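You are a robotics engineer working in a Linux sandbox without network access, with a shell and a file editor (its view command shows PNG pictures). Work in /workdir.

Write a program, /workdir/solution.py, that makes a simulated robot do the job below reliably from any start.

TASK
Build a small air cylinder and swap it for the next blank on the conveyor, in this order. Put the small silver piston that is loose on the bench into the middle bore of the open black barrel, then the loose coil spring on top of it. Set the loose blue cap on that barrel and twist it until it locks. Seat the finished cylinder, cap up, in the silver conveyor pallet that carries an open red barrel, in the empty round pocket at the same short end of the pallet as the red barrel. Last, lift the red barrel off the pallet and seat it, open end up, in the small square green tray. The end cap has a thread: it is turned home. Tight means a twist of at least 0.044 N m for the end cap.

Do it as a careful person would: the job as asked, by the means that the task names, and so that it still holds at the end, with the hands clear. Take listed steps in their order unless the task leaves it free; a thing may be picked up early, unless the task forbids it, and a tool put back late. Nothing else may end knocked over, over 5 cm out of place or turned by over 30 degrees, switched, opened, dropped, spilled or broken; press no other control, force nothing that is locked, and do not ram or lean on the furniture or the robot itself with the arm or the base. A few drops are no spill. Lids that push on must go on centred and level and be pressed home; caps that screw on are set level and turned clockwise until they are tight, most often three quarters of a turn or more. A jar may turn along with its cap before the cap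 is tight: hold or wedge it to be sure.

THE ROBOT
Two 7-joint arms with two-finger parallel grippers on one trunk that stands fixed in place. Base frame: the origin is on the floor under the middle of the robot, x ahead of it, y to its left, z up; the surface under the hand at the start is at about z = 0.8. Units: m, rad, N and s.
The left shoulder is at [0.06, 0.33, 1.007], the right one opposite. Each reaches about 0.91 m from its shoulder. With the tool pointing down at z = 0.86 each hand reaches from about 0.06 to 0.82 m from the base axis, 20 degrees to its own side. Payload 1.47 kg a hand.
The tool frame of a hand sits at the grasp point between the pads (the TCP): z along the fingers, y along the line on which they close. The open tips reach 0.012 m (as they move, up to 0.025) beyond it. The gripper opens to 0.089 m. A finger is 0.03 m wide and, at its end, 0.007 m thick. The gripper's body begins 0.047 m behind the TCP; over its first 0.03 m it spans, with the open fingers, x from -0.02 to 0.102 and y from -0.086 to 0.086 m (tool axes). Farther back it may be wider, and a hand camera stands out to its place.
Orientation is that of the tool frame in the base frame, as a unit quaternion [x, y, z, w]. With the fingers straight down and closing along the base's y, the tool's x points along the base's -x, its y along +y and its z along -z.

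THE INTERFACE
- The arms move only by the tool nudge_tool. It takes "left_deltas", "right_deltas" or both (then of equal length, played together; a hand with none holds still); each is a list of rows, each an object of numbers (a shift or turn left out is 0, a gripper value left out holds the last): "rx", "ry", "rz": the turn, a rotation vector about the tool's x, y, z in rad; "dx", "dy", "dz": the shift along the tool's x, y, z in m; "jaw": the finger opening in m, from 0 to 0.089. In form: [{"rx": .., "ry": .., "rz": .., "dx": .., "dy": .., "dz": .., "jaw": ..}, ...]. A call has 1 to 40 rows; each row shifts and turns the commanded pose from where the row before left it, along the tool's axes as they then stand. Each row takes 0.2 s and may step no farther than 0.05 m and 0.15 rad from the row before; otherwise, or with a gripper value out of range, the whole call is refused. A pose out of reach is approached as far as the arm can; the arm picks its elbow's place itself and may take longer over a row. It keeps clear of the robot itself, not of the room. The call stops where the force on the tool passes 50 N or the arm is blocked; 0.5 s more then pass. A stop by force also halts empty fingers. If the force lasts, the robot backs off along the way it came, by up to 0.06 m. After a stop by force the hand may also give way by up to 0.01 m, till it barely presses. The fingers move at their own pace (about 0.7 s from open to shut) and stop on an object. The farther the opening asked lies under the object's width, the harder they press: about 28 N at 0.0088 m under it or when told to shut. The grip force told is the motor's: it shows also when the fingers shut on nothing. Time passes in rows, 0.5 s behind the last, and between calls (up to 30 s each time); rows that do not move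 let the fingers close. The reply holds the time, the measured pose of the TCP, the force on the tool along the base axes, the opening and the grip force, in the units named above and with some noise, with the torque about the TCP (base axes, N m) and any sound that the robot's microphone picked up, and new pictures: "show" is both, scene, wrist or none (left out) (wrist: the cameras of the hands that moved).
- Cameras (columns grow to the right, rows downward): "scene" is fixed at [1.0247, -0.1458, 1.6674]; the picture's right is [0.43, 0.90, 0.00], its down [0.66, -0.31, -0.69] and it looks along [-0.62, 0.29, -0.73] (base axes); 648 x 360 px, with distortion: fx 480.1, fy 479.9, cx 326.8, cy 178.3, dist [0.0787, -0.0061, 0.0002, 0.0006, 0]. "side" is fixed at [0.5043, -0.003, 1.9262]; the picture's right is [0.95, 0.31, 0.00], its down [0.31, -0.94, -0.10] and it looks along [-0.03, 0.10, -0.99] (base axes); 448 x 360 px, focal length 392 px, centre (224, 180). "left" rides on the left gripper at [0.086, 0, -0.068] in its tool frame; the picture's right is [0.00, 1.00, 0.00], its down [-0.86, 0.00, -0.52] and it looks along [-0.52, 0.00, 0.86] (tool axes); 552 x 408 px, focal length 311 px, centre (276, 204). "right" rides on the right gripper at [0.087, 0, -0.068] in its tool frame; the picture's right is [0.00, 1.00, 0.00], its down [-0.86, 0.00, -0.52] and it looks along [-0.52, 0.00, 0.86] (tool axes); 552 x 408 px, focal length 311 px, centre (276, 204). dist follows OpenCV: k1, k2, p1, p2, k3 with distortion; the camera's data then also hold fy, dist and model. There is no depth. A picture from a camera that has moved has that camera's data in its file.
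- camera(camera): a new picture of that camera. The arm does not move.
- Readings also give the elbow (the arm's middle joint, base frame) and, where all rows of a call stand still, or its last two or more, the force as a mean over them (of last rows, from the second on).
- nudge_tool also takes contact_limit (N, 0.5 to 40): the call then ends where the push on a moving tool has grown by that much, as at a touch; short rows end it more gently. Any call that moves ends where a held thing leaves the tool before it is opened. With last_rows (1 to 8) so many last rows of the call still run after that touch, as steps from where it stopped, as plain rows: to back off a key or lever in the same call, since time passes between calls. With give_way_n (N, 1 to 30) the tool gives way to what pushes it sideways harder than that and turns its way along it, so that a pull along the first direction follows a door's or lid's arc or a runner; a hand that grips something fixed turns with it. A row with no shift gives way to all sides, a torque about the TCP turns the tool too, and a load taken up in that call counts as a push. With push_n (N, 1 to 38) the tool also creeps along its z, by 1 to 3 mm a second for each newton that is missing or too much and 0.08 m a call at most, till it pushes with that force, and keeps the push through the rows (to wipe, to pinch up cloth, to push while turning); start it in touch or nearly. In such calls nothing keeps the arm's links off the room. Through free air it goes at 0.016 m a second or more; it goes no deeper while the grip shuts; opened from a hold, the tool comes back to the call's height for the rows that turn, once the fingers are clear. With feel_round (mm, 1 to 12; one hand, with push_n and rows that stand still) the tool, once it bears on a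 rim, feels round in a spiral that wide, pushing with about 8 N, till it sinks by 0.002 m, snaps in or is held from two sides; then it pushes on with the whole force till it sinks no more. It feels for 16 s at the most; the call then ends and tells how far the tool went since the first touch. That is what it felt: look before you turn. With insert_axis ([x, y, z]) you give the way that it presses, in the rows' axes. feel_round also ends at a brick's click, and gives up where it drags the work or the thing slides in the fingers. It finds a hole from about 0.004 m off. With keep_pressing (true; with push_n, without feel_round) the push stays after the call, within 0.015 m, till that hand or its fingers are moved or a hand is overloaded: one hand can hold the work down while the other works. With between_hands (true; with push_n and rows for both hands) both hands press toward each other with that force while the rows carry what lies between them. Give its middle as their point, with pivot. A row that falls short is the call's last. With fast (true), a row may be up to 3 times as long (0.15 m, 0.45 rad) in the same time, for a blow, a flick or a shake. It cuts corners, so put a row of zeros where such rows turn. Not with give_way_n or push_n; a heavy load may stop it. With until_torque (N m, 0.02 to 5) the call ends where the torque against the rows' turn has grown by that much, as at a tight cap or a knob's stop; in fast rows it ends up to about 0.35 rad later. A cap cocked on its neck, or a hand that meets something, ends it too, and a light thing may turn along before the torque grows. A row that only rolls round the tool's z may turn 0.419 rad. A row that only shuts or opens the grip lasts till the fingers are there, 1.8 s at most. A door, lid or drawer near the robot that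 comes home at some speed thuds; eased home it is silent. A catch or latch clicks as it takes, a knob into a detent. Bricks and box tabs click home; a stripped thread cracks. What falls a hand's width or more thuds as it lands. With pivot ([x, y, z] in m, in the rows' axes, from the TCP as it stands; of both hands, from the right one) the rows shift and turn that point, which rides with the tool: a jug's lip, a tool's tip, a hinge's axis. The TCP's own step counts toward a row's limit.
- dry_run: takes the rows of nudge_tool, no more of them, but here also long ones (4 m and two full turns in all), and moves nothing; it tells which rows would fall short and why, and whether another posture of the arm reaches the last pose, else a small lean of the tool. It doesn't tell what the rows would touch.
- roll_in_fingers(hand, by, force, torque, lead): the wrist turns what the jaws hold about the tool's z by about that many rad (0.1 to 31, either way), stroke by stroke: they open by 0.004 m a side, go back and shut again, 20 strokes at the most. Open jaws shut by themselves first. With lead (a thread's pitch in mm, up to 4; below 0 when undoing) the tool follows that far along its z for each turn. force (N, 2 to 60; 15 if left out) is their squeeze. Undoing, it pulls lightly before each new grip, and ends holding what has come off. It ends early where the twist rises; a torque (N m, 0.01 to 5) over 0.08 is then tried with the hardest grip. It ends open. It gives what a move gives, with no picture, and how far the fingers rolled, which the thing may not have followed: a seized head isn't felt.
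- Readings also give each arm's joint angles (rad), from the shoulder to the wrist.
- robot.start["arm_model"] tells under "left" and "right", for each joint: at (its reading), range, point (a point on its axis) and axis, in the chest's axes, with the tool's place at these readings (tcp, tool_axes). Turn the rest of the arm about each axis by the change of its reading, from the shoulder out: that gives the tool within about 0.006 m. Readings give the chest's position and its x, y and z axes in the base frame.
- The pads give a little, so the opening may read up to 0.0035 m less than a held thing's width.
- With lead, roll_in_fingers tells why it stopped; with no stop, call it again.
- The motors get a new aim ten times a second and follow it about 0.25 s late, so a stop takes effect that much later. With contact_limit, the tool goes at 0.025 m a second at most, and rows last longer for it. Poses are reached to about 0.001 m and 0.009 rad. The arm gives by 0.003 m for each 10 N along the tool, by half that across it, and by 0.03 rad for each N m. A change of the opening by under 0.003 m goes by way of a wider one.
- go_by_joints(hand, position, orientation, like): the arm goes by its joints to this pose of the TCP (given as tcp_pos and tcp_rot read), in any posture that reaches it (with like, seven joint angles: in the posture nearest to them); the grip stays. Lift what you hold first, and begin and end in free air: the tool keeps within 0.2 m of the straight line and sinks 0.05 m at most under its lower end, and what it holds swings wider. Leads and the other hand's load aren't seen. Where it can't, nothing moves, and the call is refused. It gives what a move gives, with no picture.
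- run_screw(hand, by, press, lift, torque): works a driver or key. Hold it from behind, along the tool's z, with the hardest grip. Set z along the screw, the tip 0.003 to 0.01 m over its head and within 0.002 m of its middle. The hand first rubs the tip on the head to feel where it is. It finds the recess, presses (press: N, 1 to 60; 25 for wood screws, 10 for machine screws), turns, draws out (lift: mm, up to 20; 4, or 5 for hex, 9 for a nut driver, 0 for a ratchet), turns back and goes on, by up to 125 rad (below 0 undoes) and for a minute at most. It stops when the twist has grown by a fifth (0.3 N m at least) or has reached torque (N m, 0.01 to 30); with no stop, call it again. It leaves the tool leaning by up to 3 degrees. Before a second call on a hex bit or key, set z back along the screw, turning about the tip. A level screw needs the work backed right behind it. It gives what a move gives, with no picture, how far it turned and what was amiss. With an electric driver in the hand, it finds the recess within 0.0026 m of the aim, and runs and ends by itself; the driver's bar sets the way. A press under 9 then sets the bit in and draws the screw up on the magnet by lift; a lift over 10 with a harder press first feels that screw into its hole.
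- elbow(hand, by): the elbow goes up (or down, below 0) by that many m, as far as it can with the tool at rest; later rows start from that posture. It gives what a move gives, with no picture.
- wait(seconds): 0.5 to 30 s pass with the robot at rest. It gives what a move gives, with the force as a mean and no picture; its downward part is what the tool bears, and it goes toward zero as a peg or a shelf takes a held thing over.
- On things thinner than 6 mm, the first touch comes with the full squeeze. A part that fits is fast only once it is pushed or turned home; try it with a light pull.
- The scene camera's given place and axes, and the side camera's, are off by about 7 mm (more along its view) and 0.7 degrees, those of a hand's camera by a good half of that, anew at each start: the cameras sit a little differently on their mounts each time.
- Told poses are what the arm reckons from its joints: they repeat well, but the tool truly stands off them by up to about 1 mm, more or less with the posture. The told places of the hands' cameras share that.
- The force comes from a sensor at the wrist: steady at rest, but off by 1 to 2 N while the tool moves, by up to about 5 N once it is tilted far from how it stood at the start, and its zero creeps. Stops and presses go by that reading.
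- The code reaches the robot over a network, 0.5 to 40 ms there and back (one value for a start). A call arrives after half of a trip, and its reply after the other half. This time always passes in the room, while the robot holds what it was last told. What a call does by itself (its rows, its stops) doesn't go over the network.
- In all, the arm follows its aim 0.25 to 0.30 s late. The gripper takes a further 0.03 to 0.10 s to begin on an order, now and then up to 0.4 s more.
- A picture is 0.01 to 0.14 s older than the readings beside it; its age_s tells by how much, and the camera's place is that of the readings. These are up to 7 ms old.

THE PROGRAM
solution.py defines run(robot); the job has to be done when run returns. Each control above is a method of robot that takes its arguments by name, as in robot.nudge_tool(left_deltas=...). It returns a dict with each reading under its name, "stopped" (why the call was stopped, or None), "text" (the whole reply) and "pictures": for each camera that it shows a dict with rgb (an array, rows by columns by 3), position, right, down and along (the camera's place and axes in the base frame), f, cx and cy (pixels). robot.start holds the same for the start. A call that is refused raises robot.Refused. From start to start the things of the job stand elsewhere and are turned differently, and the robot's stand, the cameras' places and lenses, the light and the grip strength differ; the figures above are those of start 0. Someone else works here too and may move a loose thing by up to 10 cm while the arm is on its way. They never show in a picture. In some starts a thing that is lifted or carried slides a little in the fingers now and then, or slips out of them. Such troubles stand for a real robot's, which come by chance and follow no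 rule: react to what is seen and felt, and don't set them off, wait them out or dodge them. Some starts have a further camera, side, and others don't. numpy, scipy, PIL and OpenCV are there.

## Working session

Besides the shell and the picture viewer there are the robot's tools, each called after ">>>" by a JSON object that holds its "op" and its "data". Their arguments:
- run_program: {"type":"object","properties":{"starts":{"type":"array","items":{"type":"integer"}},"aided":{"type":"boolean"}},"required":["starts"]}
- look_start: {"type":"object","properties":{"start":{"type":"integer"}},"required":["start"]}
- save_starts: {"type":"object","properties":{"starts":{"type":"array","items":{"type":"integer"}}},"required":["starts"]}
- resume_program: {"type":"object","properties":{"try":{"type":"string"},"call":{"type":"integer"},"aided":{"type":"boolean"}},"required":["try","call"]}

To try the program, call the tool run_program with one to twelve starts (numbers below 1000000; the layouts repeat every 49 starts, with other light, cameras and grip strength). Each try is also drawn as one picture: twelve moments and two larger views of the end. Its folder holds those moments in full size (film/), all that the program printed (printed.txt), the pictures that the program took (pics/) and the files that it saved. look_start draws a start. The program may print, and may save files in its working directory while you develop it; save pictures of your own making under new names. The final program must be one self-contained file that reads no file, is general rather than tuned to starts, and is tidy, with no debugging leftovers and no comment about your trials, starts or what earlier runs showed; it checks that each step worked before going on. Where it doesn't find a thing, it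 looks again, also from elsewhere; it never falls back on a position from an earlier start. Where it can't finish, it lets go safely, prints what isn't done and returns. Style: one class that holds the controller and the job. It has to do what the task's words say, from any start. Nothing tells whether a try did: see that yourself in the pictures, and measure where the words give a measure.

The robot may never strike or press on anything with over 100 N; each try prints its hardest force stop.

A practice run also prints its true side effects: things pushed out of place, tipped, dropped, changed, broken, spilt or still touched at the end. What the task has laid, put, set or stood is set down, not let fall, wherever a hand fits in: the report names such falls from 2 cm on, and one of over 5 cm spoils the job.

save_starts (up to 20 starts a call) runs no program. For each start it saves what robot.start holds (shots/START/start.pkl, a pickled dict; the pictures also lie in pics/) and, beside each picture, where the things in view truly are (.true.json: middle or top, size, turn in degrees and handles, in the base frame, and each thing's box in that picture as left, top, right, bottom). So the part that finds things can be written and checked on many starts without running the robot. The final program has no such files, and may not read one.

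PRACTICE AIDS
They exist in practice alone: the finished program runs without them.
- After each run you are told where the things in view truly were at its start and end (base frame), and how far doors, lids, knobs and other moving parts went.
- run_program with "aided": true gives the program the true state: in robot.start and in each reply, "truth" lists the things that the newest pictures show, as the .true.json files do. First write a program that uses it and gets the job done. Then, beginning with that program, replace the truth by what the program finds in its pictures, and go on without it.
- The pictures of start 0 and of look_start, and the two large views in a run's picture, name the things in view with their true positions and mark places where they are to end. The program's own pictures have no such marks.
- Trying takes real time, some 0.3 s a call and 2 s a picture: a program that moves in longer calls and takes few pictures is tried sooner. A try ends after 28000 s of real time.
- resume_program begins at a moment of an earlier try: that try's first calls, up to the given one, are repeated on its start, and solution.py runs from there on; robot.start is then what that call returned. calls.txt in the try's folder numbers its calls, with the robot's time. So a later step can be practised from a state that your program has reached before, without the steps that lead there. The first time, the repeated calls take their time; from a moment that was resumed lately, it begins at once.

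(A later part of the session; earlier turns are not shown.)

```bash
cd /workdir; cp dev/main.py dev/main_v7.py; python dev/brief.py 035 14 | cut -c1-420
```

```text
035_start32 58 pics mount:0.91,0.93 top:0.42,-0.2,-0.2,3.80,0.60,0.40,2.22,-0.0,1.26,-0.0,-1.5 way:0.11,0.86,0.11,0.10 piston:18.5 bore:1.30,1.08 spring:18.3 cap:25.0,24.8,21.7 twist:47.4,1.61 cylinder:164.9 red:4.1 LOW []
035_start37 61 pics mount:0.93,0.93 top:0.32,0.42,-0.4,-0.4,2.48,0.30,0.20,0.30,0.60,1.72,0.83,-1.2 way:0.92,0.05 piston:17.5 bore:1.30,0.93 spring:18.6 cap:21.7,21.8 twist:5.69,inf,39.4,1.12 cylinder:165.3 red:4.2 LOW ['piston 0.32']
      257.4 PRINT Trouble: the cap does not lie on the barrel.
      331.6 PRINT Trouble: the cap is not tight yet.
      478.6    SLIDE [-0.6  2.2 -2.7] true-believed [ 0.2 -2.   3. ] tilt 1
035_start43 55 pics mount:0.94,0.92 top:-inf,-0.4,-0.2,3.83,0.83,0.73,0.12,1.29,2.04,1.46,0.32 way:0.37,0.40,0.06 piston:18.6 bore:1.24,0.85 spring:17.8 cap:24.9,21.8 twist:48.3,1.01 cylinder:165.4 red:4.6 LOW ['piston 0.31']
      37.7 PRINT Trouble: the black barrel is not where it was seen.
035_start44 62 pics mount:0.93,0.91 top:0.12,-0.2,-0.0,0.60,0.70,-0.1,0.57,1.81,0.61,-0.3 way:0.06,0.08,0.08,0.09 piston:23.1,22.9,18.6 bore:1.28,0.99 spring:23.0,18.8 cap:24.6 twist:47.0,1.20 cylinder:172.4,165.9 red:3.8 LOW []
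      140.2 PRINT Trouble: the spring is not where it was seen.
035_start45 53 pics mount:0.96 top:1.02,-0.3,-0.1,3.70,0.50,0.60,-0.2,0.88,0.09,-0.1 way:0.86,0.55,0.05 piston:18.3 bore:1.34,1.06 spring:17.6 cap:24.5,24.9,24.7,24.9,24.9,24.9,21.7 twist:48.2,2.08 cylinder:172.2,171.9,171.9,171.9,172.0,164.7 red:5.0 LOW []
035_start46 69 pics mount:0.97,0.94 top:1.02,-0.2,0.08,-0.0,0.18,0.80,0.70,-0.3,1.91,-0.0,-1.7 way:0.06,0.05,0.02,0.05,0.07 bore:-0.4,1.27,1.02 piston:23.0,17.3 spring:18.3 cap:22.6 twist:47.1,3.09 cylinder:165.5 red:5.7 LOW []
      137.7 PRINT Trouble: the piston slipped out of the fingers.
      138.4 STOP call 95 right [0.3203, -0.0929, 0.8414] F [-0.6, -0.2, -0.2] jaw 0.0 21.1 stopped in row 1 (right hand): the held thing left the tool; the commanded pose is now the measured one
035_start47 58 pics mount:0.93,0.93 top:0.22,-0.3,-0.2,3.70,0.50,0.50,-0.0,0.13,0.91,0.05,-1.4 way:0.05,0.87,0.05,0.05 piston:18.7 bore:1.32,0.82 spring:18.5 cap:24.4,24.8,21.7 twist:47.7,1.41 cylinder:166.3 red:3.6 LOW []
035_start48 57 pics mount:0.94,0.99 top:0.22,-0.1,-0.3,3.60,0.60,0.40,0.62,0.68,1.98,0.46,-1.4 way:0.13,0.11,0.13 piston:18.6 bore:1.21,0.99 spring:18.5 cap:24.6,24.7,24.6,24.8,21.6 twist:47.9,2.05 cylinder:165.1 red:4.0 LOW ['piston 0.3']
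035_start49 59 pics mount:0.91,0.96 top:0.12,-0.2,-0.1,0.60,0.50,-0.5,1.83,2.46,2.01,0.67 way:0.04,0.07,0.04,0.04 piston:18.1 bore:1.33,0.89 spring:22.9,23.1,18.1 cap:22.4 twist:48.0,2.55 cylinder:171.6,164.7 red:3.8 LOW ['piston 0.29']
035_start50 75 pics mount:0.91,0.99 top:-0.0,-0.6,-1.0,-0.2,3.70,0.10,0.50,0.62,0.30,1.63,0.77,0.14 way:0.06,0.06,0.07,0.50,0.07 piston:32.2,32.2,32.4,32.4,32.2,32.1,32.5,32.3,32.4,32.0,32.0,32.4,32.2,32.3,32.1,32.3,32.6,32.0,32.1,32.2,32.3,32.2,10.8,22.8,17.6 bore:1.26,0.89 spring:18.0 cap:24.4,21.4 twist:44.3,2.54 cylinder:171.0,166.0 red:4.2 LOW ['piston 0.28']
      58.5 PRINT Trouble: the piston is not where it was seen.
      240.8 PRINT Trouble: the piston did not go into the bore.
      407.9 STOP call 300 right [0.4389, -0.0578, 0.8537] F [-0.3, -0.3, 0.1] jaw 0.0027 0.1 stopped in row 1 (right hand): the held thing left the tool; the commanded pose is now the measured one
      407.9 PRINT Trouble: the hand was stopped on its way.
```

```bash
cd /workdir; for s in 32 37 43 44 45 46 47 48 49 50; do echo "== $s"; awk '/STEP/{n++} n>=5' runs/035_start$s/say.txt | grep -E "mount|top|located|PICKED" | cut -c1-110 | awk '{ $1=""; print}' | sed -E 's/\[\(.*//; s/call.*F.*jaw/jaw/' | tr '\n' '|' | tr -s ' '; echo; done
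```

```text
== 32
 mount [ 1.1 -0.7 10. 0.5 1.1 -3.9] [ 0.4602 -0.1154 0.8 ] 0.9361| top 2.2268| top -0.0284| located red barrel [0.7116 0.2067 0.9647] | located pocket [0.7116 0.2729 0.9647] | located cylinder [ 0.4597 -0.1154 0.8 ] | PICKED cylinder jaw 0.0402 28.4| top 1.2603| located cylinder [0.7112 0.2723 0.9645] | located tray [0.5657 0.02 0.8 ] | top -0.0788| located red barrel [0.7113 0.2067 0.965 ] | PICKED red barrel jaw 0.0398 26.5| top -1.5299| located red barrel [0.5656 0.0198 0.8038] |
== 37
 top 0.6048| located red barrel [0.7622 0.2582 0.9649] | located pocket [0.7621 0.3243 0.9649] | located cylinder [0.3747 0.0729 0.8 ] | PICKED cylinder jaw 0.04 20.6| top 1.7231| located cylinder [0.7627 0.3245 0.9648] | located tray [ 0.585 -0.177 0.8 ] | top 0.8336| located red barrel [0.7619 0.258 0.965 ] | PICKED red barrel jaw 0.04 20.3| top -1.2874| located red barrel [ 0.5857 -0.1767 0.8039] |
== 43
 mount [-3.7 -3.1 7. 6.3 4.9 4.7] [ 0.4438 -0.0181 0.8 ] 0.9222| top 0.1268| top 1.2957| located red barrel [0.7114 0.2075 0.965 ] | located pocket [0.7114 0.2739 0.965 ] | located cylinder [ 0.4438 -0.0178 0.8 ] | PICKED cylinder jaw 0.0399 27.3| top 2.0414| located cylinder [0.7117 0.2742 0.965 ] | located tray [0.5333 0.0455 0.8 ] | top 1.4631| located red barrel [0.711 0.2079 0.9649] | PICKED red barrel jaw 0.0395 27.0| top 0.3249| located red barrel [0.5343 0.0454 0.8041] |
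== 44
 mount [-2.8 -1.3 4.8 -4. -1.2 -0.3] [ 0.3721 -0.0334 0.8 ] 0.9167| top -0.1732| top 0.5763| located red barrel [0.7603 0.1573 0.9641] | located pocket [0.7601 0.2237 0.9641] | located cylinder [ 0.3717 -0.0329 0.8 ] | PICKED cylinder jaw 0.0399 28.2| top 1.8128| located cylinder [0.7599 0.223 0.9644] | located tray [ 0.5689 -0.0123 0.8 ] | top 0.6199| located red barrel [0.7601 0.1573 0.9642] | PICKED red barrel jaw 0.0397 26.1| top -0.399| located red barrel [ 0.5684 -0.0132 0.8034] |
== 45
 top -0.2276| located red barrel [0.3899 0.615 0.965 ] | located pocket [0.343 0.6623 0.965 ] | located cylinder [0.3223 0.246 0.8 ] | PICKED cylinder jaw 0.04 28.3| top 0.8873| located cylinder [0.3432 0.6626 0.9648] | located tray [0.5584 0.1931 0.8 ] | top 0.0952| located red barrel [0.3895 0.615 0.9651] | PICKED red barrel jaw 0.0397 28.3| top -0.1882| located red barrel [0.5583 0.1928 0.8045] |
== 46
 top -0.327| located red barrel [0.7118 0.2077 0.9648] | located pocket [0.712 0.2741 0.9648] | located cylinder [ 0.3308 -0.0223 0.8 ] | PICKED cylinder jaw 0.0396 25.6| top 1.9147| located cylinder [0.7124 0.2737 0.9647] | located tray [ 0.5135 -0.0034 0.8 ] | top -0.0437| located red barrel [0.7113 0.208 0.9649] | PICKED red barrel jaw 0.0396 27.1| top -1.7852| located red barrel [ 0.5134 -0.0035 0.8038] |
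== 47
 mount [ 3.6 0.1 6. 4.1 1.2 -1.3] [ 0.3689 -0.1121 0.8 ] 0.9306| top -0.0732| top 0.1328| located red barrel [0.7104 0.2067 0.9648] | located pocket [0.7108 0.2733 0.9648] | located cylinder [ 0.3686 -0.1117 0.8 ] | PICKED cylinder jaw 0.04 22.1| top 0.9137| located cylinder [0.7098 0.2723 0.9648] | located tray [0.5509 0.0358 0.8 ] | top 0.0505| located red barrel [0.7104 0.2068 0.9647] | PICKED red barrel jaw 0.0397 0.3| top -1.4287| located red barrel [0.5505 0.0348 0.8038] |
== 48
 mount [ -0.8 3.3 -1.8 -2.9 6.3 -12.2] [0.3397 0.0251 0.8 ] 0.9944| top 0.6268| top 0.6808| located red barrel [0.7116 0.2568 0.9649] | located pocket [0.7121 0.3229 0.9649] | located cylinder [0.3389 0.0252 0.8 ] | PICKED cylinder jaw 0.04 27.7| top 1.9867| located cylinder [0.7116 0.3223 0.9647] | located tray [0.5454 0.086 0.8 ] | top 0.4626| located red barrel [0.7118 0.2566 0.9649] | PICKED red barrel jaw 0.04 27.9| top -1.4525| located red barrel [0.5455 0.0856 0.804 ] |
== 49
 mount [ 1.1 1. 2.1 4.6 -0.7 -3.3] [ 0.373 -0.0676 0.8 ] 0.9694| top -0.5732| top 1.8374| located red barrel [0.7099 0.2096 0.9649] | located pocket [0.7099 0.2762 0.9649] | located cylinder [ 0.372 -0.0671 0.8 ] | PICKED cylinder jaw 0.0395 27.2| top 2.4603| located cylinder [0.7105 0.2763 0.9649] | located tray [ 0.5172 -0.0307 0.8 ] | top 2.0154| located red barrel [0.7095 0.209 0.9648] | PICKED red barrel jaw 0.0395 27.9| top 0.6757| located red barrel [ 0.5176 -0.0304 0.8041] |
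== 50
 mount [ 1.9 1.8 -9.6 3. 3.8 1.6] [ 0.4467 -0.0506 0.8 ] 0.9972| top 0.6268| top 0.3099| located red barrel [0.7111 0.1587 0.9651] | located pocket [0.7108 0.2247 0.9651] | located cylinder [ 0.4468 -0.0507 0.8 ] | PICKED cylinder jaw 0.04 28.2| top 1.6368| located cylinder [0.7101 0.2251 0.9651] | located tray [0.5726 0.0025 0.8 ] | top 0.772| located red barrel [0.7108 0.1583 0.965 ] | PICKED red barrel jaw 0.0397 27.6| top 0.1407| located red barrel [0.5724 0.003 0.8041] |
```

```bash
cd /workdir; grep -v "centred\| look " runs/035_start37/say.txt | awk '$1>200 && $1<360' | cut -c1-200; echo; grep -v "centred\| look " runs/035_start50/say.txt | awk '$1>50 && $1<460' | cut -c1-200 | grep -v "z 32"
```

```text
 203.6    top -0.4145
 205.8    located black barrel [0.3651 0.0626 0.8   ] [('black barrel', 0.98)] off [ 0.1 -0.4] tilt 0
 205.8    in bore True 0.9311
 205.8 STEP call 146 right
 205.8    overview of [ 0.3854 -0.1528  0.8   ] 150
 211.2    found cap [ 0.3881 -0.1509  0.8   ] off [ 0.1 -0.9] tilt 0
 216.5    located black barrel [0.3651 0.0625 0.8   ] [('black barrel', 0.96)] off [ 0.1 -0.5] tilt 0
 223.7    way True 0.0585
 230.3    located cap [ 0.388  -0.1503  0.8   ] [('cap', 1.0)] off [-0.  -0.3] tilt 0
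 238.4 PICKED cap call 165 right [0.387, -0.1508, 0.8351] F [0.6, -0.4, -0.5] jaw 0.0397 21.1 
 253.3    PECK cap True z 21.7 drift [ 0.2 -0.3] F [0.6, -0.5, 0.1] call 176
 257.4       NOW small piston [0.364, 0.058, 0.813] tilt 0 was [0.365, 0.063, 0.813]
 257.4       NOW coil spring [0.364, 0.058, 0.815] tilt 0 was [0.365, 0.063, 0.815]
 257.4       NOW narrow-bore barrel [0.364, 0.058, 0.812] tilt 0 was [0.365, 0.063, 0.812]
 257.4       NOW end cap [0.364, 0.058, 0.826] tilt 0 was [0.388, -0.15, 0.804]
 257.4    located cylinder [0.3642 0.0578 0.8   ] [('cylinder', 1.0)] off [ 0.2 -0.2] tilt 0
 257.4 PRINT Trouble: the cap does not lie on the barrel.
 259.6    located cylinder [0.364  0.0577 0.8   ] [('cylinder', 1.0)] off [-0.  -0.3] tilt 0
 266.5    top 2.4843
 267.3    located cap [0.3638 0.0577 0.8213] [('cap', 1.0), ('cap', 1.0)] off [-0.2 -0.3] tilt 0
 275.6 PICKED cap call 194 right [0.3636, 0.0574, 0.8575] F [0.9, -0.4, -0.4] jaw 0.04 20.6 
 282.2    PECK cap True z 21.8 drift [-0.5  0.2] F [0.5, -0.2, -0.5] call 199
 286.7       NOW small piston [0.364, 0.063, 0.813] tilt 0 was [0.364, 0.058, 0.813]
 286.7       NOW coil spring [0.364, 0.063, 0.815] tilt 0 was [0.364, 0.058, 0.815]
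 286.7       NOW narrow-bore barrel [0.364, 0.063, 0.812] tilt 0 was [0.364, 0.058, 0.812]
 286.7       NOW end cap [0.364, 0.063, 0.825] tilt 0 was [0.364, 0.058, 0.826]
 286.7    located cylinder [0.3646 0.0627 0.8   ] [('cylinder', 1.0)] off [ 0.6 -0.3] tilt 0
 314.1    top 0.3081
 314.1 STEP call 216 right
 316.3    located cylinder [0.3657 0.0619 0.8   ] [('cylinder', 1.0)] off [ 0.7 -0.1] tilt 0
 321.7    top 0.2081
 324.7    twist 5.693 [0.368  0.064  0.8549] [0.03, 0.16, 0.0]
 330.5    twist inf [0.3709 0.0668 0.8542] [-0.15, 0.31, 0.01]
 331.6 PRINT Trouble: the cap is not tight yet.
 335.0       NOW small piston [0.368, 0.066, 0.813] tilt 0 was [0.365, 0.062, 0.813]
 335.0       NOW coil spring [0.369, 0.066, 0.815] tilt 0 was [0.366, 0.062, 0.815]
 335.0       NOW narrow-bore barrel [0.368, 0.066, 0.812] tilt 0 was [0.365, 0.062, 0.812]
 335.0       NOW end cap [0.368, 0.066, 0.825] tilt 0 was [0.365, 0.062, 0.825]
 335.0    located cylinder [0.3684 0.0654 0.8   ] [('cylinder', 1.0)] off [ 0.4 -0.6] tilt 0
 340.5    top 0.3081
 346.9    twist 39.4387 [0.372  0.0697 0.8542] [0.03, 0.21, 0.0]
 349.0    twist 1.1283 [0.3744 0.0719 0.8541] [0.04, 0.19, 0.0]
 350.2 STEP call 234 right
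 350.2    overview of [0.7836 0.2646 0.9566] 60

  54.0       NOW small piston [0.318, -0.181, 0.811] tilt 0 was [0.299, -0.091, 0.811]
  58.5    located piston None [('relief', 0.0), ('piston', 0.01), ('spring', 0.0), ('lying', 0.01)]
  58.5 PRINT Trouble: the piston is not where it was seen.
  60.0    overview of [ 0.2967 -0.091   0.8   ] 60
  63.0    overview of [ 0.3172 -0.1789  0.8   ] 150
  67.4    found piston [ 0.3177 -0.1806  0.8   ] off [-0.3  0.4] tilt 0
  72.8    located black barrel [ 0.4358 -0.0582  0.8   ] [('black barrel', 0.94)] off [ 0.8 -0.2] tilt 0
  76.6    way True 0.0675
  93.0    located piston [ 0.3185 -0.1806  0.8   ] [('relief', 0.001), ('piston', 0.28), ('spring', 0.21), ('lying', 0.16)] off [0.5 0.4] tilt 0
 102.0 PICKED piston call 76 right [0.3175, -0.1808, 0.8418] F [0.2, 0.2, -0.6] jaw 0.0081 28.0 
 240.8 PRINT Trouble: the piston did not go into the bore.
 244.8 set down call 194 right [0.3176, -0.1813, 0.8467] F [-0.1, -0.2, -0.1] jaw 0.0076 27.9 
 246.5    PECK piston True z 10.8 drift [-117.3 -122.4] F [0.5, -0.5, -0.9] call 195
 251.2       NOW small piston [0.32, -0.185, 0.811] tilt 0 was [0.318, -0.181, 0.811]
 251.2    located black barrel [ 0.4374 -0.057   0.8   ] [('black barrel', 0.94)] off [ 1.4 -0. ] tilt 0
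 255.4    way True 0.0791
 271.9    located piston [ 0.3202 -0.1846  0.8   ] [('relief', 0.0), ('piston', 0.35), ('spring', 0.21)] off [0.2 0.4] tilt 0
 281.3 PICKED piston call 223 right [0.32, -0.1845, 0.8426] F [0.5, -0.6, -0.4] jaw 0.0076 27.8 
 294.8    PECK piston True z 22.8 drift [ 0.4 -0. ] F [0.0, -0.1, 0.0] call 233
 298.8    PECK piston True z 17.6 drift [0.3 0.2] F [-0.1, -0.6, 0.2] call 235
 304.1       NOW small piston [0.437, -0.057, 0.813] tilt 0 was [0.32, -0.185, 0.811]
 304.1    located black barrel [ 0.4381 -0.0573  0.8   ] [('black barrel', 0.98)] off [ 0.1 -0.3] tilt 0
 312.3    top -0.6145
 314.5    located black barrel [ 0.438  -0.0572  0.8   ] [('black barrel', 0.94)] off [ 1.  -0.2] tilt 0
 314.5    in bore True 1.2685
 314.5 STEP call 244 right
 314.5    overview of [ 0.2967 -0.091   0.8   ] 150
 324.4    overview of [ 0.3172 -0.1789  0.8   ] 150
 326.9    overview of [0.3569 0.1662 0.8   ] 60
 331.7    overview of [0.35 0.   0.8 ] 60
 334.3    overview of [ 0.397  -0.2955  0.8   ] 60
 337.5    found spring [ 0.3989 -0.2926  0.8   ] off [0.9 3.4] tilt 0
 343.2    located black barrel [ 0.438  -0.0574  0.8   ] [('black barrel', 0.95)] off [ 1.  -0.4] tilt 0
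 350.5    way False 0.5067
 370.5    located spring [ 0.3983 -0.2962  0.8   ] [('relief', 0.0), ('spring', 0.45)] off [ 0.3 -0.2] tilt 0
 370.5    roomiest 90 [0.11, 0.14, 0.09, 0.04, 0.03, 0.05]
 380.8 PICKED spring call 285 right [0.3982, -0.2966, 0.8419] F [-0.3, -0.8, 0.0] jaw 0.0151 26.7 
 392.5    PECK spring True z 18.0 drift [0.2 0.2] F [-0.2, -0.6, -0.1] call 293
 398.6       NOW coil spring [0.439, -0.058, 0.815] tilt 0 was [0.398, -0.296, 0.808]
 398.6    located black barrel [ 0.4388 -0.0576  0.8   ] [('black barrel', 0.95)] off [0.8 0.4] tilt 0
 407.0    top -1.0145
 407.9 STOP call 300 right [0.4389, -0.0578, 0.8537] F [-0.3, -0.3, 0.1] jaw 0.0027 0.1 stopped in row 1 (right hand): the held thing left the tool; the commanded pose is now the measured one
 407.9 PRINT Trouble: the hand was stopped on its way.
 408.6    overview of [ 0.4388 -0.0576  0.8   ] 60
 412.7    overview of [ 0.4386 -0.0553  0.8   ] 150
 416.3    found black barrel [ 0.4387 -0.0562  0.8   ] off [0.7 0.8] tilt 0
 420.8    located black barrel [ 0.4391 -0.0573  0.8   ] [('black barrel', 0.94)] off [ 1.1 -0.3] tilt 0
 430.4    top -0.2145
 432.5    located black barrel [ 0.4389 -0.057   0.8   ] [('black barrel', 0.94)] off [ 0.9 -0. ] tilt 0
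 432.5    in bore True 0.892
 432.5 STEP call 316 right
 432.5    overview of [ 0.4306 -0.201   0.8   ] 150
 438.2    found cap [ 0.4305 -0.2016  0.8   ] off [0.5 1.4] tilt 0
 443.3    located black barrel [ 0.4389 -0.0571  0.8   ] [('black barrel', 0.93)] off [ 0.9 -0.1] tilt 0
 450.3    way True 0.0723
 456.9    located cap [ 0.4305 -0.2033  0.8   ] [('cap', 1.0)] off [ 0.5 -0.3] tilt 0
```

>>> {"op": "run_program", "data": {"starts": [51,52,53,54,55,56,57,58,59,61,62,63], "aided": true}}

```text
start 51: the program ran to its end; ended at 513 s after 347 calls; force stops 0; side effects: none; picture: runs/036_start51/film.png
truly, at the start (base frame, m): small piston middle [0.439, 0.017, 0.811], turned 80.0 degrees; barrel black top [0.416, -0.062, 0.802], turned 36.0 degrees; coil spring middle [0.336, -0.036, 0.808], turned -86.0 degrees; narrow-bore barrel middle [0.416, -0.062, 0.812], turned 73.0 degrees; pallet 07 front left pocket top [0.711, 0.274, 0.965], turned -90.0 degrees; wide-bore barrel middle [0.711, 0.208, 0.977], turned -80.0 degrees; green sample tray top [0.553, -0.208, 0.804], turned -36.0 degrees
truly, at the end (base frame, m): barrel black top [0.711, 0.274, 0.967], turned 74.0 degrees; narrow-bore barrel middle [0.711, 0.274, 0.977], turned 111.0 degrees; pallet 07 front left pocket top [0.711, 0.274, 0.965], turned -90.0 degrees; wide-bore barrel middle [0.554, -0.207, 0.816], turned -117.0 degrees; green sample tray top [0.553, -0.208, 0.804], turned -36.0 degrees; cap feed button middle [0.555, -0.541, 0.854], slid to -0.0 (shut 0.0, open 0.003); spring feed button middle [0.555, -0.589, 0.854], slid to -0.0 (shut 0.0, open 0.003); belt stop button middle [0.555, -0.493, 0.854], slid to -0.0 (shut 0.0, open 0.003); belt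 start button middle [0.555, -0.445, 0.854], slid to -0.0 (shut 0.0, open 0.003)
truly, parts that move: breaker box door turns from 0 (shut) to 100 (open) degrees: 0 at the start, 0 to 0 on the way, 0 at the end; left data plug front screw turns from 0 (shut) to 720 (open) degrees: 0 at the start, 0 to 0 on the way, 0 at the end; belt start button slides from 0 (shut) to 3 (open) mm: -0 at the start, -0 to -0 on the way, -0 at the end; right data plug front screw turns from 0 (shut) to 720 (open) degrees: 0 at the start, 0 to 0 on the way, 0 at the end; main switch turns from 0 (shut) to 90 (open) degrees: 90 at the start, 90 to 90 on the way, 90 at the end; belt stop button slides from 0 (shut) to 3 (open) mm: -0 at the start, -0 to -0 on the way, -0 at the end; cap feed button slides from 0 (shut) to 3 (open) mm: -0 at the start, -0 to -0 on the way, -0 at the end; spring feed button slides from 0 (shut) to 3 (open) mm: -0 at the start, -0 to -0 on the way, -0 at the end
Trouble: that is the spring, not the piston.
The job is done.

start 52: the program ran to its end; ended at 454 s after 305 calls; force stops 0; side effects: none; picture: runs/036_start52/film.png
truly, at the start (base frame, m): small piston middle [0.535, -0.057, 0.811], turned -7.0 degrees; barrel black top [0.425, 0.002, 0.802], turned -27.0 degrees; coil spring middle [0.373, 0.028, 0.808], turned -106.0 degrees; narrow-bore barrel middle [0.425, 0.002, 0.812], turned 10.0 degrees; pallet 07 front left pocket top [0.761, 0.274, 0.965], turned -90.0 degrees; wide-bore barrel middle [0.761, 0.208, 0.977], turned -80.0 degrees; green sample tray top [0.631, -0.143, 0.804], turned -57.0 degrees; end cap middle [0.48, -0.111, 0.804], turned -90.0 degrees
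truly, at the end (base frame, m): small piston middle [0.761, 0.274, 0.978], turned 14.0 degrees; barrel black top [0.761, 0.274, 0.967], turned 6.0 degrees; narrow-bore barrel middle [0.761, 0.274, 0.977], turned 43.0 degrees; pallet 07 front left pocket top [0.761, 0.274, 0.965], turned -90.0 degrees; wide-bore barrel middle [0.63, -0.143, 0.816], turned -109.0 degrees; green sample tray top [0.631, -0.143, 0.804], turned -57.0 degrees
truly, parts that move: cap feed button slides from 0 (shut) to 3 (open) mm: -0 at the start, -0 to -0 on the way, -0 at the end; spring feed button slides from 0 (shut) to 3 (open) mm: -0 at the start, -0 to -0 on the way, -0 at the end; breaker box door turns from 0 (shut) to 100 (open) degrees: 0 at the start, 0 to 0 on the way, 0 at the end; left data plug front screw turns from 0 (shut) to 720 (open) degrees: 0 at the start, 0 to 0 on the way, 0 at the end; circuit breaker turns from 0 (shut) to 50 (open) degrees: 50 at the start, 50 to 50 on the way, 50 at the end; belt start button slides from 0 (shut) to 3 (open) mm: -0 at the start, -0 to -0 on the way, -0 at the end; left data plug back screw turns from 0 (shut) to 720 (open) degrees: 0 at the start, 0 to 0 on the way, 0 at the end; main switch turns from 0 (shut) to 90 (open) degrees: 90 at the start, 90 to 90 on the way, 90 at the end
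Trouble: that is the spring, not the piston.
The job is done.

start 53: the program ran to its end; ended at 560 s after 364 calls; force stops 0; side effects: none; picture: runs/036_start53/film.png
truly, at the start (base frame, m): small piston middle [0.259, -0.201, 0.811], turned 147.0 degrees; barrel black top [0.498, -0.182, 0.802], turned -115.0 degrees; coil spring middle [0.319, -0.31, 0.808], turned 136.0 degrees; narrow-bore barrel middle [0.498, -0.182, 0.812], turned -78.0 degrees; pallet 07 front left pocket top [0.711, 0.274, 0.965], turned -90.0 degrees; wide-bore barrel middle [0.711, 0.208, 0.977], turned -80.0 degrees; green sample tray top [0.571, -0.031, 0.804], turned -177.0 degrees; end cap middle [0.347, -0.2, 0.804], turned -90.0 degrees
truly, at the end (base frame, m): small piston middle [0.498, -0.182, 0.813], turned 142.0 degrees; barrel black top [0.498, -0.182, 0.802], turned -115.0 degrees; coil spring middle [0.319, -0.31, 0.808], turned 136.0 degrees; narrow-bore barrel middle [0.498, -0.182, 0.812], turned -78.0 degrees; pallet 07 front left pocket top [0.711, 0.274, 0.965], turned -90.0 degrees; wide-bore barrel middle [0.711, 0.208, 0.977], turned -80.0 degrees; green sample tray top [0.571, -0.031, 0.804], turned -177.0 degrees; belt stop button middle [0.555, -0.493, 0.854], slid to -0.0 (shut 0.0, open 0.003); belt start button middle [0.555, -0.445, 0.854], slid to -0.0 (shut 0.0, open 0.003)
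truly, parts that move: left data plug front screw turns from 0 (shut) to 720 (open) degrees: 0 at the start, 0 to 0 on the way, 0 at the end; right data plug front screw turns from 0 (shut) to 720 (open) degrees: 0 at the start, 0 to 0 on the way, 0 at the end; left data plug back screw turns from 0 (shut) to 720 (open) degrees: 0 at the start, 0 to 0 on the way, 0 at the end; belt start button slides from 0 (shut) to 3 (open) mm: -0 at the start, -0 to -0 on the way, -0 at the end; belt stop button slides from 0 (shut) to 3 (open) mm: -0 at the start, -0 to -0 on the way, -0 at the end; main switch turns from 0 (shut) to 90 (open) degrees: 90 at the start, 90 to 90 on the way, 90 at the end; cap feed button slides from 0 (shut) to 3 (open) mm: -0 at the start, -0 to -0 on the way, -0 at the end; spring feed button slides from 0 (shut) to 3 (open) mm: -0 at the start, -0 to -0 on the way, -0 at the end
Trouble: that is the spring, not the piston.
Trouble: the black barrel is not where it was seen.
Trouble: the black barrel is not where it was seen.
Trouble: the black barrel is nowhere to be seen.
Trouble: the black barrel is not where it was seen.
Trouble: the black barrel is not where it was seen.
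Trouble: the black barrel is nowhere to be seen.
Trouble: the black barrel is not where it was seen.
Trouble: the black barrel is not where it was seen.
Trouble: the black barrel is nowhere to be seen.
Trouble: the black barrel is not where it was seen.
Trouble: the black barrel is not where it was seen.
Trouble: the black barrel is nowhere to be seen.
Trouble: the black barrel is not where it was seen.
Not done: putting the piston into the barrel; putting the spring on the piston; setting the cap on the barrel; tightening the cap; seating the cylinder in the pallet; seating the red barrel in the tray.

start 54: the program ran to its end; ended at 510 s after 354 calls; force stops 0; side effects: none; picture: runs/036_start54/film.png
truly, at the start (base frame, m): small piston middle [0.338, -0.231, 0.811], turned 13.0 degrees; barrel black top [0.489, -0.155, 0.802], turned -8.0 degrees; coil spring middle [0.449, -0.092, 0.808], turned 61.0 degrees; narrow-bore barrel middle [0.489, -0.155, 0.812], turned 29.0 degrees; pallet 07 front left pocket top [0.711, 0.224, 0.965], turned -90.0 degrees; wide-bore barrel middle [0.711, 0.158, 0.977], turned -80.0 degrees; green sample tray top [0.545, -0.073, 0.804], turned 38.0 degrees; end cap middle [0.397, -0.25, 0.804], turned -90.0 degrees; relay module middle [0.567, -0.175, 0.821], turned -78.0 degrees; green sample tray middle [0.545, -0.073, 0.805], turned 38.0 degrees
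truly, at the end (base frame, m): small piston middle [0.711, 0.223, 0.978], turned 54.0 degrees; barrel black top [0.711, 0.223, 0.967], turned 26.0 degrees; narrow-bore barrel middle [0.711, 0.223, 0.977], turned 63.0 degrees; pallet 07 front left pocket top [0.711, 0.224, 0.965], turned -90.0 degrees; wide-bore barrel middle [0.544, -0.072, 0.816], turned -105.0 degrees; green sample tray top [0.545, -0.073, 0.804], turned 38.0 degrees; belt stop button middle [0.555, -0.543, 0.854], slid to -0.0 (shut 0.0, open 0.003); cap feed button middle [0.555, -0.591, 0.854], slid to -0.0 (shut 0.0, open 0.003); belt start button middle [0.555, -0.495, 0.854], slid to -0.0 (shut 0.0, open 0.003); spring feed button middle [0.555, -0.639, 0.854], slid to -0.0 (shut 0.0, open 0.003)
truly, parts that move: left data plug front screw turns from 0 (shut) to 720 (open) degrees: 0 at the start, 0 to 0 on the way, 0 at the end; left data plug back screw turns from 0 (shut) to 720 (open) degrees: 0 at the start, 0 to 0 on the way, 0 at the end; right data plug front screw turns from 0 (shut) to 720 (open) degrees: 0 at the start, 0 to 0 on the way, 0 at the end; belt start button slides from 0 (shut) to 3 (open) mm: -0 at the start, -0 to -0 on the way, -0 at the end; right data plug back screw turns from 0 (shut) to 720 (open) degrees: 0 at the start, 0 to 0 on the way, 0 at the end; breaker box door turns from 0 (shut) to 100 (open) degrees: 0 at the start, 0 to 0 on the way, 0 at the end; main switch turns from 0 (shut) to 90 (open) degrees: 90 at the start, 90 to 90 on the way, 90 at the end; belt stop button slides from 0 (shut) to 3 (open) mm: -0 at the start, -0 to -0 on the way, -0 at the end
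Trouble: that is the spring, not the piston.
The job is done.

start 55: the program ran to its end; ended at 476 s after 326 calls; force stops 0; side effects: none; picture: runs/036_start55/film.png
truly, at the start (base frame, m): small piston middle [0.459, 0.087, 0.811], turned -99.0 degrees; barrel black top [0.358, 0.276, 0.802], turned -148.0 degrees; coil spring middle [0.447, 0.144, 0.808], turned -101.0 degrees; narrow-bore barrel middle [0.358, 0.276, 0.812], turned -111.0 degrees; pallet 07 front left pocket top [0.344, 0.732, 0.965], turned -45.0 degrees; wide-bore barrel middle [0.391, 0.685, 0.977], turned -35.0 degrees; green sample tray top [0.401, 0.479, 0.804], turned -108.0 degrees; workpiece pallet middle [0.407, 0.748, 0.951], turned -45.0 degrees; left data plug front screw middle [0.515, 0.531, 0.864], turned to 0.0 degrees (shut 0.0, open 720.0); green sample tray middle [0.401, 0.479, 0.805], turned -108.0 degrees; left data plug middle [0.532, 0.548, 0.856], turned -45.0 degrees
truly, at the end (base frame, m): small piston middle [0.345, 0.732, 0.978], turned -16.0 degrees; barrel black top [0.344, 0.732, 0.967], turned -88.0 degrees; coil spring middle [0.345, 0.733, 0.98], turned -27.0 degrees; narrow-bore barrel middle [0.344, 0.732, 0.977], turned -51.0 degrees; pallet 07 front left pocket top [0.344, 0.732, 0.965], turned -45.0 degrees; wide-bore barrel middle [0.401, 0.48, 0.817], turned -58.0 degrees; green sample tray top [0.401, 0.479, 0.804], turned -108.0 degrees; end cap middle [0.344, 0.732, 0.99], turned 81.0 degrees; workpiece pallet middle [0.407, 0.748, 0.951], turned -45.0 degrees; left data plug front screw middle [0.515, 0.531, 0.864], turned to 0.0 degrees (shut 0.0, open 720.0); left data plug middle [0.532, 0.548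, 0.856], turned -45.0 degrees; green sample tray middle [0.401, 0.479, 0.805], turned -108.0 degrees
truly, parts that move: left data plug front screw turns from 0 (shut) to 720 (open) degrees: 0 at the start, 0 to 0 on the way, 0 at the end; circuit breaker turns from 0 (shut) to 50 (open) degrees: 50 at the start, 50 to 50 on the way, 50 at the end; breaker box door turns from 0 (shut) to 100 (open) degrees: 0 at the start, 0 to 0 on the way, 0 at the end; belt start button slides from 0 (shut) to 3 (open) mm: -0 at the start, -0 to -0 on the way, -0 at the end; belt stop button slides from 0 (shut) to 3 (open) mm: -0 at the start, -0 to -0 on the way, -0 at the end; main switch turns from 0 (shut) to 90 (open) degrees: 90 at the start, 90 to 90 on the way, 90 at the end; cap feed button slides from 0 (shut) to 3 (open) mm: -0 at the start, -0 to -0 on the way, -0 at the end; right data plug front screw turns from 0 (shut) to 720 (open) degrees: 0 at the start, 0 to 0 on the way, 0 at the end
Trouble: the piston is not where it was seen.
The job is done.

start 56: the program ran to its end; ended at 435 s after 289 calls; force stops 0; side effects: none; picture: runs/036_start56/film.png
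truly, at the start (base frame, m): small piston middle [0.422, -0.106, 0.811], turned 101.0 degrees; barrel black top [0.493, -0.2, 0.802], turned 10.0 degrees; coil spring middle [0.317, -0.267, 0.808], turned 28.0 degrees; narrow-bore barrel middle [0.493, -0.2, 0.812], turned 47.0 degrees; pallet 07 front left pocket top [0.761, 0.224, 0.965], turned -90.0 degrees; wide-bore barrel middle [0.761, 0.158, 0.977], turned -80.0 degrees; green sample tray top [0.591, -0.071, 0.804], turned -120.0 degrees
truly, at the end (base frame, m): barrel black top [0.76, 0.224, 0.967], turned 48.0 degrees; narrow-bore barrel middle [0.76, 0.224, 0.977], turned 85.0 degrees; pallet 07 front left pocket top [0.761, 0.224, 0.965], turned -90.0 degrees; wide-bore barrel middle [0.591, -0.072, 0.816], turned -106.0 degrees; green sample tray top [0.591, -0.071, 0.804], turned -120.0 degrees
truly, parts that move: belt start button slides from 0 (shut) to 3 (open) mm: -0 at the start, -0 to -0 on the way, -0 at the end; right data plug front screw turns from 0 (shut) to 720 (open) degrees: 0 at the start, 0 to 0 on the way, 0 at the end; breaker box door turns from 0 (shut) to 100 (open) degrees: 0 at the start, 0 to 0 on the way, 0 at the end; left data plug front screw turns from 0 (shut) to 720 (open) degrees: 0 at the start, 0 to 0 on the way, 0 at the end; main switch turns from 0 (shut) to 90 (open) degrees: 90 at the start, 90 to 90 on the way, 90 at the end; circuit breaker turns from 0 (shut) to 50 (open) degrees: 50 at the start, 50 to 50 on the way, 50 at the end; belt stop button slides from 0 (shut) to 3 (open) mm: -0 at the start, -0 to -0 on the way, -0 at the end; cap feed button slides from 0 (shut) to 3 (open) mm: -0 at the start, -0 to -0 on the way, -0 at the end
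The job is done.

start 57: the program ran to its end; ended at 590 s after 410 calls; force stops 0; side effects: none; picture: runs/036_start57/film.png
truly, at the start (base frame, m): small piston middle [0.306, -0.026, 0.811], turned -151.0 degrees; barrel black top [0.454, -0.137, 0.802], turned 110.0 degrees; coil spring middle [0.369, -0.075, 0.808], turned -102.0 degrees; narrow-bore barrel middle [0.454, -0.137, 0.812], turned 147.0 degrees; pallet 07 front left pocket top [0.711, 0.274, 0.965], turned -90.0 degrees; wide-bore barrel middle [0.711, 0.208, 0.977], turned -80.0 degrees; green sample tray top [0.544, -0.07, 0.804], turned 129.0 degrees
truly, at the end (base frame, m): small piston middle [0.712, 0.275, 0.978], turned -139.0 degrees; barrel black top [0.711, 0.275, 0.967], turned 149.0 degrees; narrow-bore barrel middle [0.711, 0.275, 0.977], turned -174.0 degrees; pallet 07 front left pocket top [0.711, 0.274, 0.965], turned -90.0 degrees; wide-bore barrel middle [0.544, -0.07, 0.816], turned -110.0 degrees; green sample tray top [0.544, -0.07, 0.804], turned 129.0 degrees; belt stop button middle [0.555, -0.493, 0.854], slid to -0.0 (shut 0.0, open 0.003); belt start button middle [0.555, -0.445, 0.854], slid to -0.0 (shut 0.0, open 0.003)
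truly, parts that move: left data plug front screw turns from 0 (shut) to 720 (open) degrees: 0 at the start, 0 to 0 on the way, 0 at the end; left data plug back screw turns from 0 (shut) to 720 (open) degrees: 0 at the start, 0 to 0 on the way, 0 at the end; belt start button slides from 0 (shut) to 3 (open) mm: -0 at the start, -0 to -0 on the way, -0 at the end; right data plug front screw turns from 0 (shut) to 720 (open) degrees: 0 at the start, 0 to 0 on the way, 0 at the end; breaker box door turns from 0 (shut) to 100 (open) degrees: 0 at the start, 0 to 0 on the way, 0 at the end; main switch turns from 0 (shut) to 90 (open) degrees: 90 at the start, 90 to 90 on the way, 90 at the end; circuit breaker turns from 0 (shut) to 50 (open) degrees: 50 at the start, 50 to 50 on the way, 50 at the end; belt stop button slides from 0 (shut) to 3 (open) mm: -0 at the start, -0 to -0 on the way, -0 at the end
Trouble: that is the spring, not the piston.
Trouble: the spring slipped out of the fingers.
Trouble: the fingers missed the spring.
Trouble: the spring is not where it was seen.
The job is done.

start 58: the program ran to its end; ended at 473 s after 294 calls; force stops 0; side effects: none; picture: runs/036_start58/film.png
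truly, at the start (base frame, m): small piston middle [0.319, -0.275, 0.811], turned 99.0 degrees; barrel black top [0.32, 0.017, 0.802], turned -125.0 degrees; coil spring middle [0.468, -0.252, 0.808], turned 9.0 degrees; narrow-bore barrel middle [0.32, 0.017, 0.812], turned -88.0 degrees; pallet 07 front left pocket top [0.711, 0.274, 0.965], turned -90.0 degrees; wide-bore barrel middle [0.711, 0.208, 0.977], turned -80.0 degrees; green sample tray top [0.566, -0.061, 0.804], turned -53.0 degrees
truly, at the end (base frame, m): small piston middle [0.711, 0.273, 0.978], turned -167.0 degrees; barrel black top [0.711, 0.273, 0.967], turned -84.0 degrees; narrow-bore barrel middle [0.711, 0.273, 0.977], turned -47.0 degrees; pallet 07 front left pocket top [0.711, 0.274, 0.965], turned -90.0 degrees; wide-bore barrel middle [0.566, -0.062, 0.816], turned -107.0 degrees; green sample tray top [0.566, -0.061, 0.804], turned -53.0 degrees
truly, parts that move: circuit breaker turns from 0 (shut) to 50 (open) degrees: 50 at the start, 50 to 50 on the way, 50 at the end; breaker box door turns from 0 (shut) to 100 (open) degrees: 0 at the start, 0 to 0 on the way, 0 at the end; left data plug front screw turns from 0 (shut) to 720 (open) degrees: 0 at the start, 0 to 0 on the way, 0 at the end; belt start button slides from 0 (shut) to 3 (open) mm: -0 at the start, -0 to -0 on the way, -0 at the end; belt stop button slides from 0 (shut) to 3 (open) mm: -0 at the start, -0 to -0 on the way, -0 at the end; left data plug back screw turns from 0 (shut) to 720 (open) degrees: 0 at the start, 0 to 0 on the way, 0 at the end; main switch turns from 0 (shut) to 90 (open) degrees: 90 at the start, 90 to 90 on the way, 90 at the end; cap feed button slides from 0 (shut) to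 3 (open) mm: -0 at the start, -0 to -0 on the way, -0 at the end
The job is done.

start 59: the program ran to its end; ended at 507 s after 316 calls; force stops 0; side effects: none; picture: runs/036_start59/film.png
truly, at the start (base frame, m): small piston middle [0.51, -0.211, 0.811], turned 97.0 degrees; barrel black top [0.442, 0.062, 0.802], turned 113.0 degrees; coil spring middle [0.453, -0.222, 0.808], turned -16.0 degrees; narrow-bore barrel middle [0.442, 0.062, 0.812], turned 150.0 degrees; pallet 07 front left pocket top [0.711, 0.324, 0.965], turned -90.0 degrees; wide-bore barrel middle [0.711, 0.258, 0.977], turned -80.0 degrees; green sample tray top [0.527, 0.05, 0.804], turned 85.0 degrees; end cap middle [0.43, -0.075, 0.804], turned -90.0 degrees
truly, at the end (base frame, m): barrel black top [0.711, 0.324, 0.967], turned 143.0 degrees; narrow-bore barrel middle [0.711, 0.324, 0.977], turned 180.0 degrees; pallet 07 front left pocket top [0.711, 0.324, 0.965], turned -90.0 degrees; wide-bore barrel middle [0.527, 0.05, 0.816], turned -105.0 degrees; green sample tray top [0.527, 0.05, 0.804], turned 85.0 degrees; spring feed button middle [0.555, -0.539, 0.854], slid to -0.0 (shut 0.0, open 0.003); cap feed button middle [0.555, -0.491, 0.854], slid to -0.0 (shut 0.0, open 0.003); belt stop button middle [0.555, -0.443, 0.854], slid to -0.0 (shut 0.0, open 0.003); emergency stop button middle [0.615, -0.633, 0.877], slid to 0.0 (shut 0.0, open 0.007); belt start button middle [0.555, -0.395, 0.854], slid to -0.0 (shut 0.0, open 0.003)
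truly, parts that move: spring feed button slides from 0 (shut) to 3 (open) mm: -0 at the start, -0 to -0 on the way, -0 at the end; cap feed button slides from 0 (shut) to 3 (open) mm: -0 at the start, -0 to -0 on the way, -0 at the end; belt stop button slides from 0 (shut) to 3 (open) mm: -0 at the start, -0 to -0 on the way, -0 at the end; emergency stop button slides from 0 (shut) to 7 (open) mm: 0 at the start, 0 to 0 on the way, 0 at the end; belt start button slides from 0 (shut) to 3 (open) mm: -0 at the start, -0 to -0 on the way, -0 at the end; breaker box door turns from 0 (shut) to 100 (open) degrees: 0 at the start, 0 to 0 on the way, 0 at the end; left data plug front screw turns from 0 (shut) to 720 (open) degrees: 0 at the start, 0 to 0 on the way, 0 at the end; main switch turns from 0 (shut) to 90 (open) degrees: 90 at the start, 90 to 90 on the way, 90 at the end
Trouble: that is the spring, not the piston.
The job is done.

start 61: the program ran to its end; ended at 463 s after 286 calls; force stops 0; side effects: none; picture: runs/036_start61/film.png
truly, at the start (base frame, m): small piston middle [0.449, -0.1, 0.811], turned -112.0 degrees; barrel black top [0.319, -0.016, 0.802], turned 48.0 degrees; coil spring middle [0.435, -0.248, 0.808], turned -130.0 degrees; narrow-bore barrel middle [0.319, -0.016, 0.812], turned 85.0 degrees; pallet 07 front left pocket top [0.711, 0.274, 0.965], turned -90.0 degrees; wide-bore barrel middle [0.711, 0.208, 0.977], turned -80.0 degrees; green sample tray top [0.583, 0.039, 0.804], turned -29.0 degrees; end cap middle [0.352, -0.2, 0.804], turned -90.0 degrees; relay module middle [0.522, -0.125, 0.821], turned -78.0 degrees
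truly, at the end (base frame, m): small piston middle [0.711, 0.275, 0.978], turned -79.0 degrees; barrel black top [0.711, 0.275, 0.967], turned 92.0 degrees; coil spring middle [0.712, 0.275, 0.98], turned -53.0 degrees; narrow-bore barrel middle [0.711, 0.275, 0.977], turned 129.0 degrees; pallet 07 front left pocket top [0.711, 0.274, 0.965], turned -90.0 degrees; wide-bore barrel middle [0.583, 0.039, 0.816], turned -99.0 degrees; green sample tray top [0.583, 0.039, 0.804], turned -29.0 degrees; cap feed button middle [0.555, -0.541, 0.854], slid to -0.0 (shut 0.0, open 0.003); belt stop button middle [0.555, -0.493, 0.854], slid to -0.0 (shut 0.0, open 0.003); belt start button middle [0.555, -0.445, 0.854], slid to -0.0 (shut 0.0, open 0.003)
truly, parts that move: cap feed button slides from 0 (shut) to 3 (open) mm: -0 at the start, -0 to -0 on the way, -0 at the end; belt stop button slides from 0 (shut) to 3 (open) mm: -0 at the start, -0 to -0 on the way, -0 at the end; belt start button slides from 0 (shut) to 3 (open) mm: -0 at the start, -0 to -0 on the way, -0 at the end; breaker box door turns from 0 (shut) to 100 (open) degrees: 0 at the start, 0 to 0 on the way, 0 at the end; circuit breaker turns from 0 (shut) to 50 (open) degrees: 50 at the start, 50 to 50 on the way, 50 at the end; left data plug front screw turns from 0 (shut) to 720 (open) degrees: 0 at the start, 0 to 0 on the way, 0 at the end; right data plug front screw turns from 0 (shut) to 720 (open) degrees: 0 at the start, 0 to 0 on the way, 0 at the end; main switch turns from 0 (shut) to 90 (open) degrees: 90 at the start, 90 to 90 on the way, 90 at the end
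The job is done.

start 62: the program ran to its end; ended at 529 s after 354 calls; force stops 0; side effects: none; picture: runs/036_start62/film.png
truly, at the start (base frame, m): small piston middle [0.462, -0.031, 0.811], turned -114.0 degrees; barrel black top [0.483, -0.13, 0.802], turned -153.0 degrees; coil spring middle [0.32, 0.003, 0.808], turned 6.0 degrees; narrow-bore barrel middle [0.483, -0.13, 0.812], turned -116.0 degrees; pallet 07 front left pocket top [0.761, 0.274, 0.965], turned -90.0 degrees; wide-bore barrel middle [0.761, 0.208, 0.977], turned -80.0 degrees; green sample tray top [0.567, -0.234, 0.804], turned 48.0 degrees; end cap middle [0.428, -0.2, 0.804], turned -90.0 degrees
truly, at the end (base frame, m): barrel black top [0.761, 0.275, 0.967], turned -123.0 degrees; narrow-bore barrel middle [0.761, 0.275, 0.977], turned -86.0 degrees; pallet 07 front left pocket top [0.761, 0.274, 0.965], turned -90.0 degrees; wide-bore barrel middle [0.567, -0.235, 0.816], turned -118.0 degrees; green sample tray top [0.567, -0.234, 0.804], turned 48.0 degrees
truly, parts that move: breaker box door turns from 0 (shut) to 100 (open) degrees: 0 at the start, 0 to 0 on the way, 0 at the end; belt start button slides from 0 (shut) to 3 (open) mm: -0 at the start, -0 to -0 on the way, -0 at the end; left data plug front screw turns from 0 (shut) to 720 (open) degrees: 0 at the start, 0 to 0 on the way, 0 at the end; right data plug front screw turns from 0 (shut) to 720 (open) degrees: 0 at the start, 0 to 0 on the way, 0 at the end; main switch turns from 0 (shut) to 90 (open) degrees: 90 at the start, 90 to 90 on the way, 90 at the end; belt stop button slides from 0 (shut) to 3 (open) mm: -0 at the start, -0 to -0 on the way, -0 at the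 end; right data plug back screw turns from 0 (shut) to 720 (open) degrees: 0 at the start, 0 to 0 on the way, 0 at the end; circuit breaker turns from 0 (shut) to 50 (open) degrees: 50 at the start, 50 to 50 on the way, 50 at the end
Trouble: the black barrel is not where it was seen.
The job is done.

start 63: the program ran to its end; ended at 433 s after 285 calls; force stops 0; side effects: none; picture: runs/036_start63/film.png
truly, at the start (base frame, m): small piston middle [0.4, -0.29, 0.811], turned 85.0 degrees; barrel black top [0.399, -0.141, 0.802], turned 54.0 degrees; coil spring middle [0.331, -0.286, 0.808], turned 9.0 degrees; narrow-bore barrel middle [0.399, -0.141, 0.812], turned 91.0 degrees; pallet 07 front left pocket top [0.711, 0.274, 0.965], turned -90.0 degrees; wide-bore barrel middle [0.711, 0.208, 0.977], turned -80.0 degrees; green sample tray top [0.544, 0.043, 0.804], turned -173.0 degrees; green sample tray middle [0.544, 0.043, 0.805], turned -173.0 degrees
truly, at the end (base frame, m): small piston middle [0.711, 0.274, 0.978], turned 153.0 degrees; barrel black top [0.71, 0.274, 0.967], turned 88.0 degrees; coil spring middle [0.711, 0.274, 0.98], turned 79.0 degrees; narrow-bore barrel middle [0.71, 0.274, 0.977], turned 125.0 degrees; pallet 07 front left pocket top [0.711, 0.274, 0.965], turned -90.0 degrees; wide-bore barrel middle [0.544, 0.042, 0.816], turned -100.0 degrees; green sample tray top [0.544, 0.043, 0.804], turned -173.0 degrees; cap feed button middle [0.555, -0.541, 0.854], slid to -0.0 (shut 0.0, open 0.003); belt stop button middle [0.555, -0.493, 0.854], slid to -0.0 (shut 0.0, open 0.003); belt start button middle [0.555, -0.445, 0.854], slid to -0.0 (shut 0.0, open 0.003)
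truly, parts that move: left data plug front screw turns from 0 (shut) to 720 (open) degrees: 0 at the start, 0 to 0 on the way, 0 at the end; breaker box door turns from 0 (shut) to 100 (open) degrees: 0 at the start, 0 to 0 on the way, 0 at the end; belt start button slides from 0 (shut) to 3 (open) mm: -0 at the start, -0 to -0 on the way, -0 at the end; belt stop button slides from 0 (shut) to 3 (open) mm: -0 at the start, -0 to -0 on the way, -0 at the end; main switch turns from 0 (shut) to 90 (open) degrees: 90 at the start, 90 to 90 on the way, 90 at the end; right data plug front screw turns from 0 (shut) to 720 (open) degrees: 0 at the start, 0 to 0 on the way, 0 at the end; cap feed button slides from 0 (shut) to 3 (open) mm: -0 at the start, -0 to -0 on the way, -0 at the end; left data plug back screw turns from 0 (shut) to 720 (open) degrees: 0 at the start, 0 to 0 on the way, 0 at the end
Trouble: the black barrel is not where it was seen.
The job is done.
```

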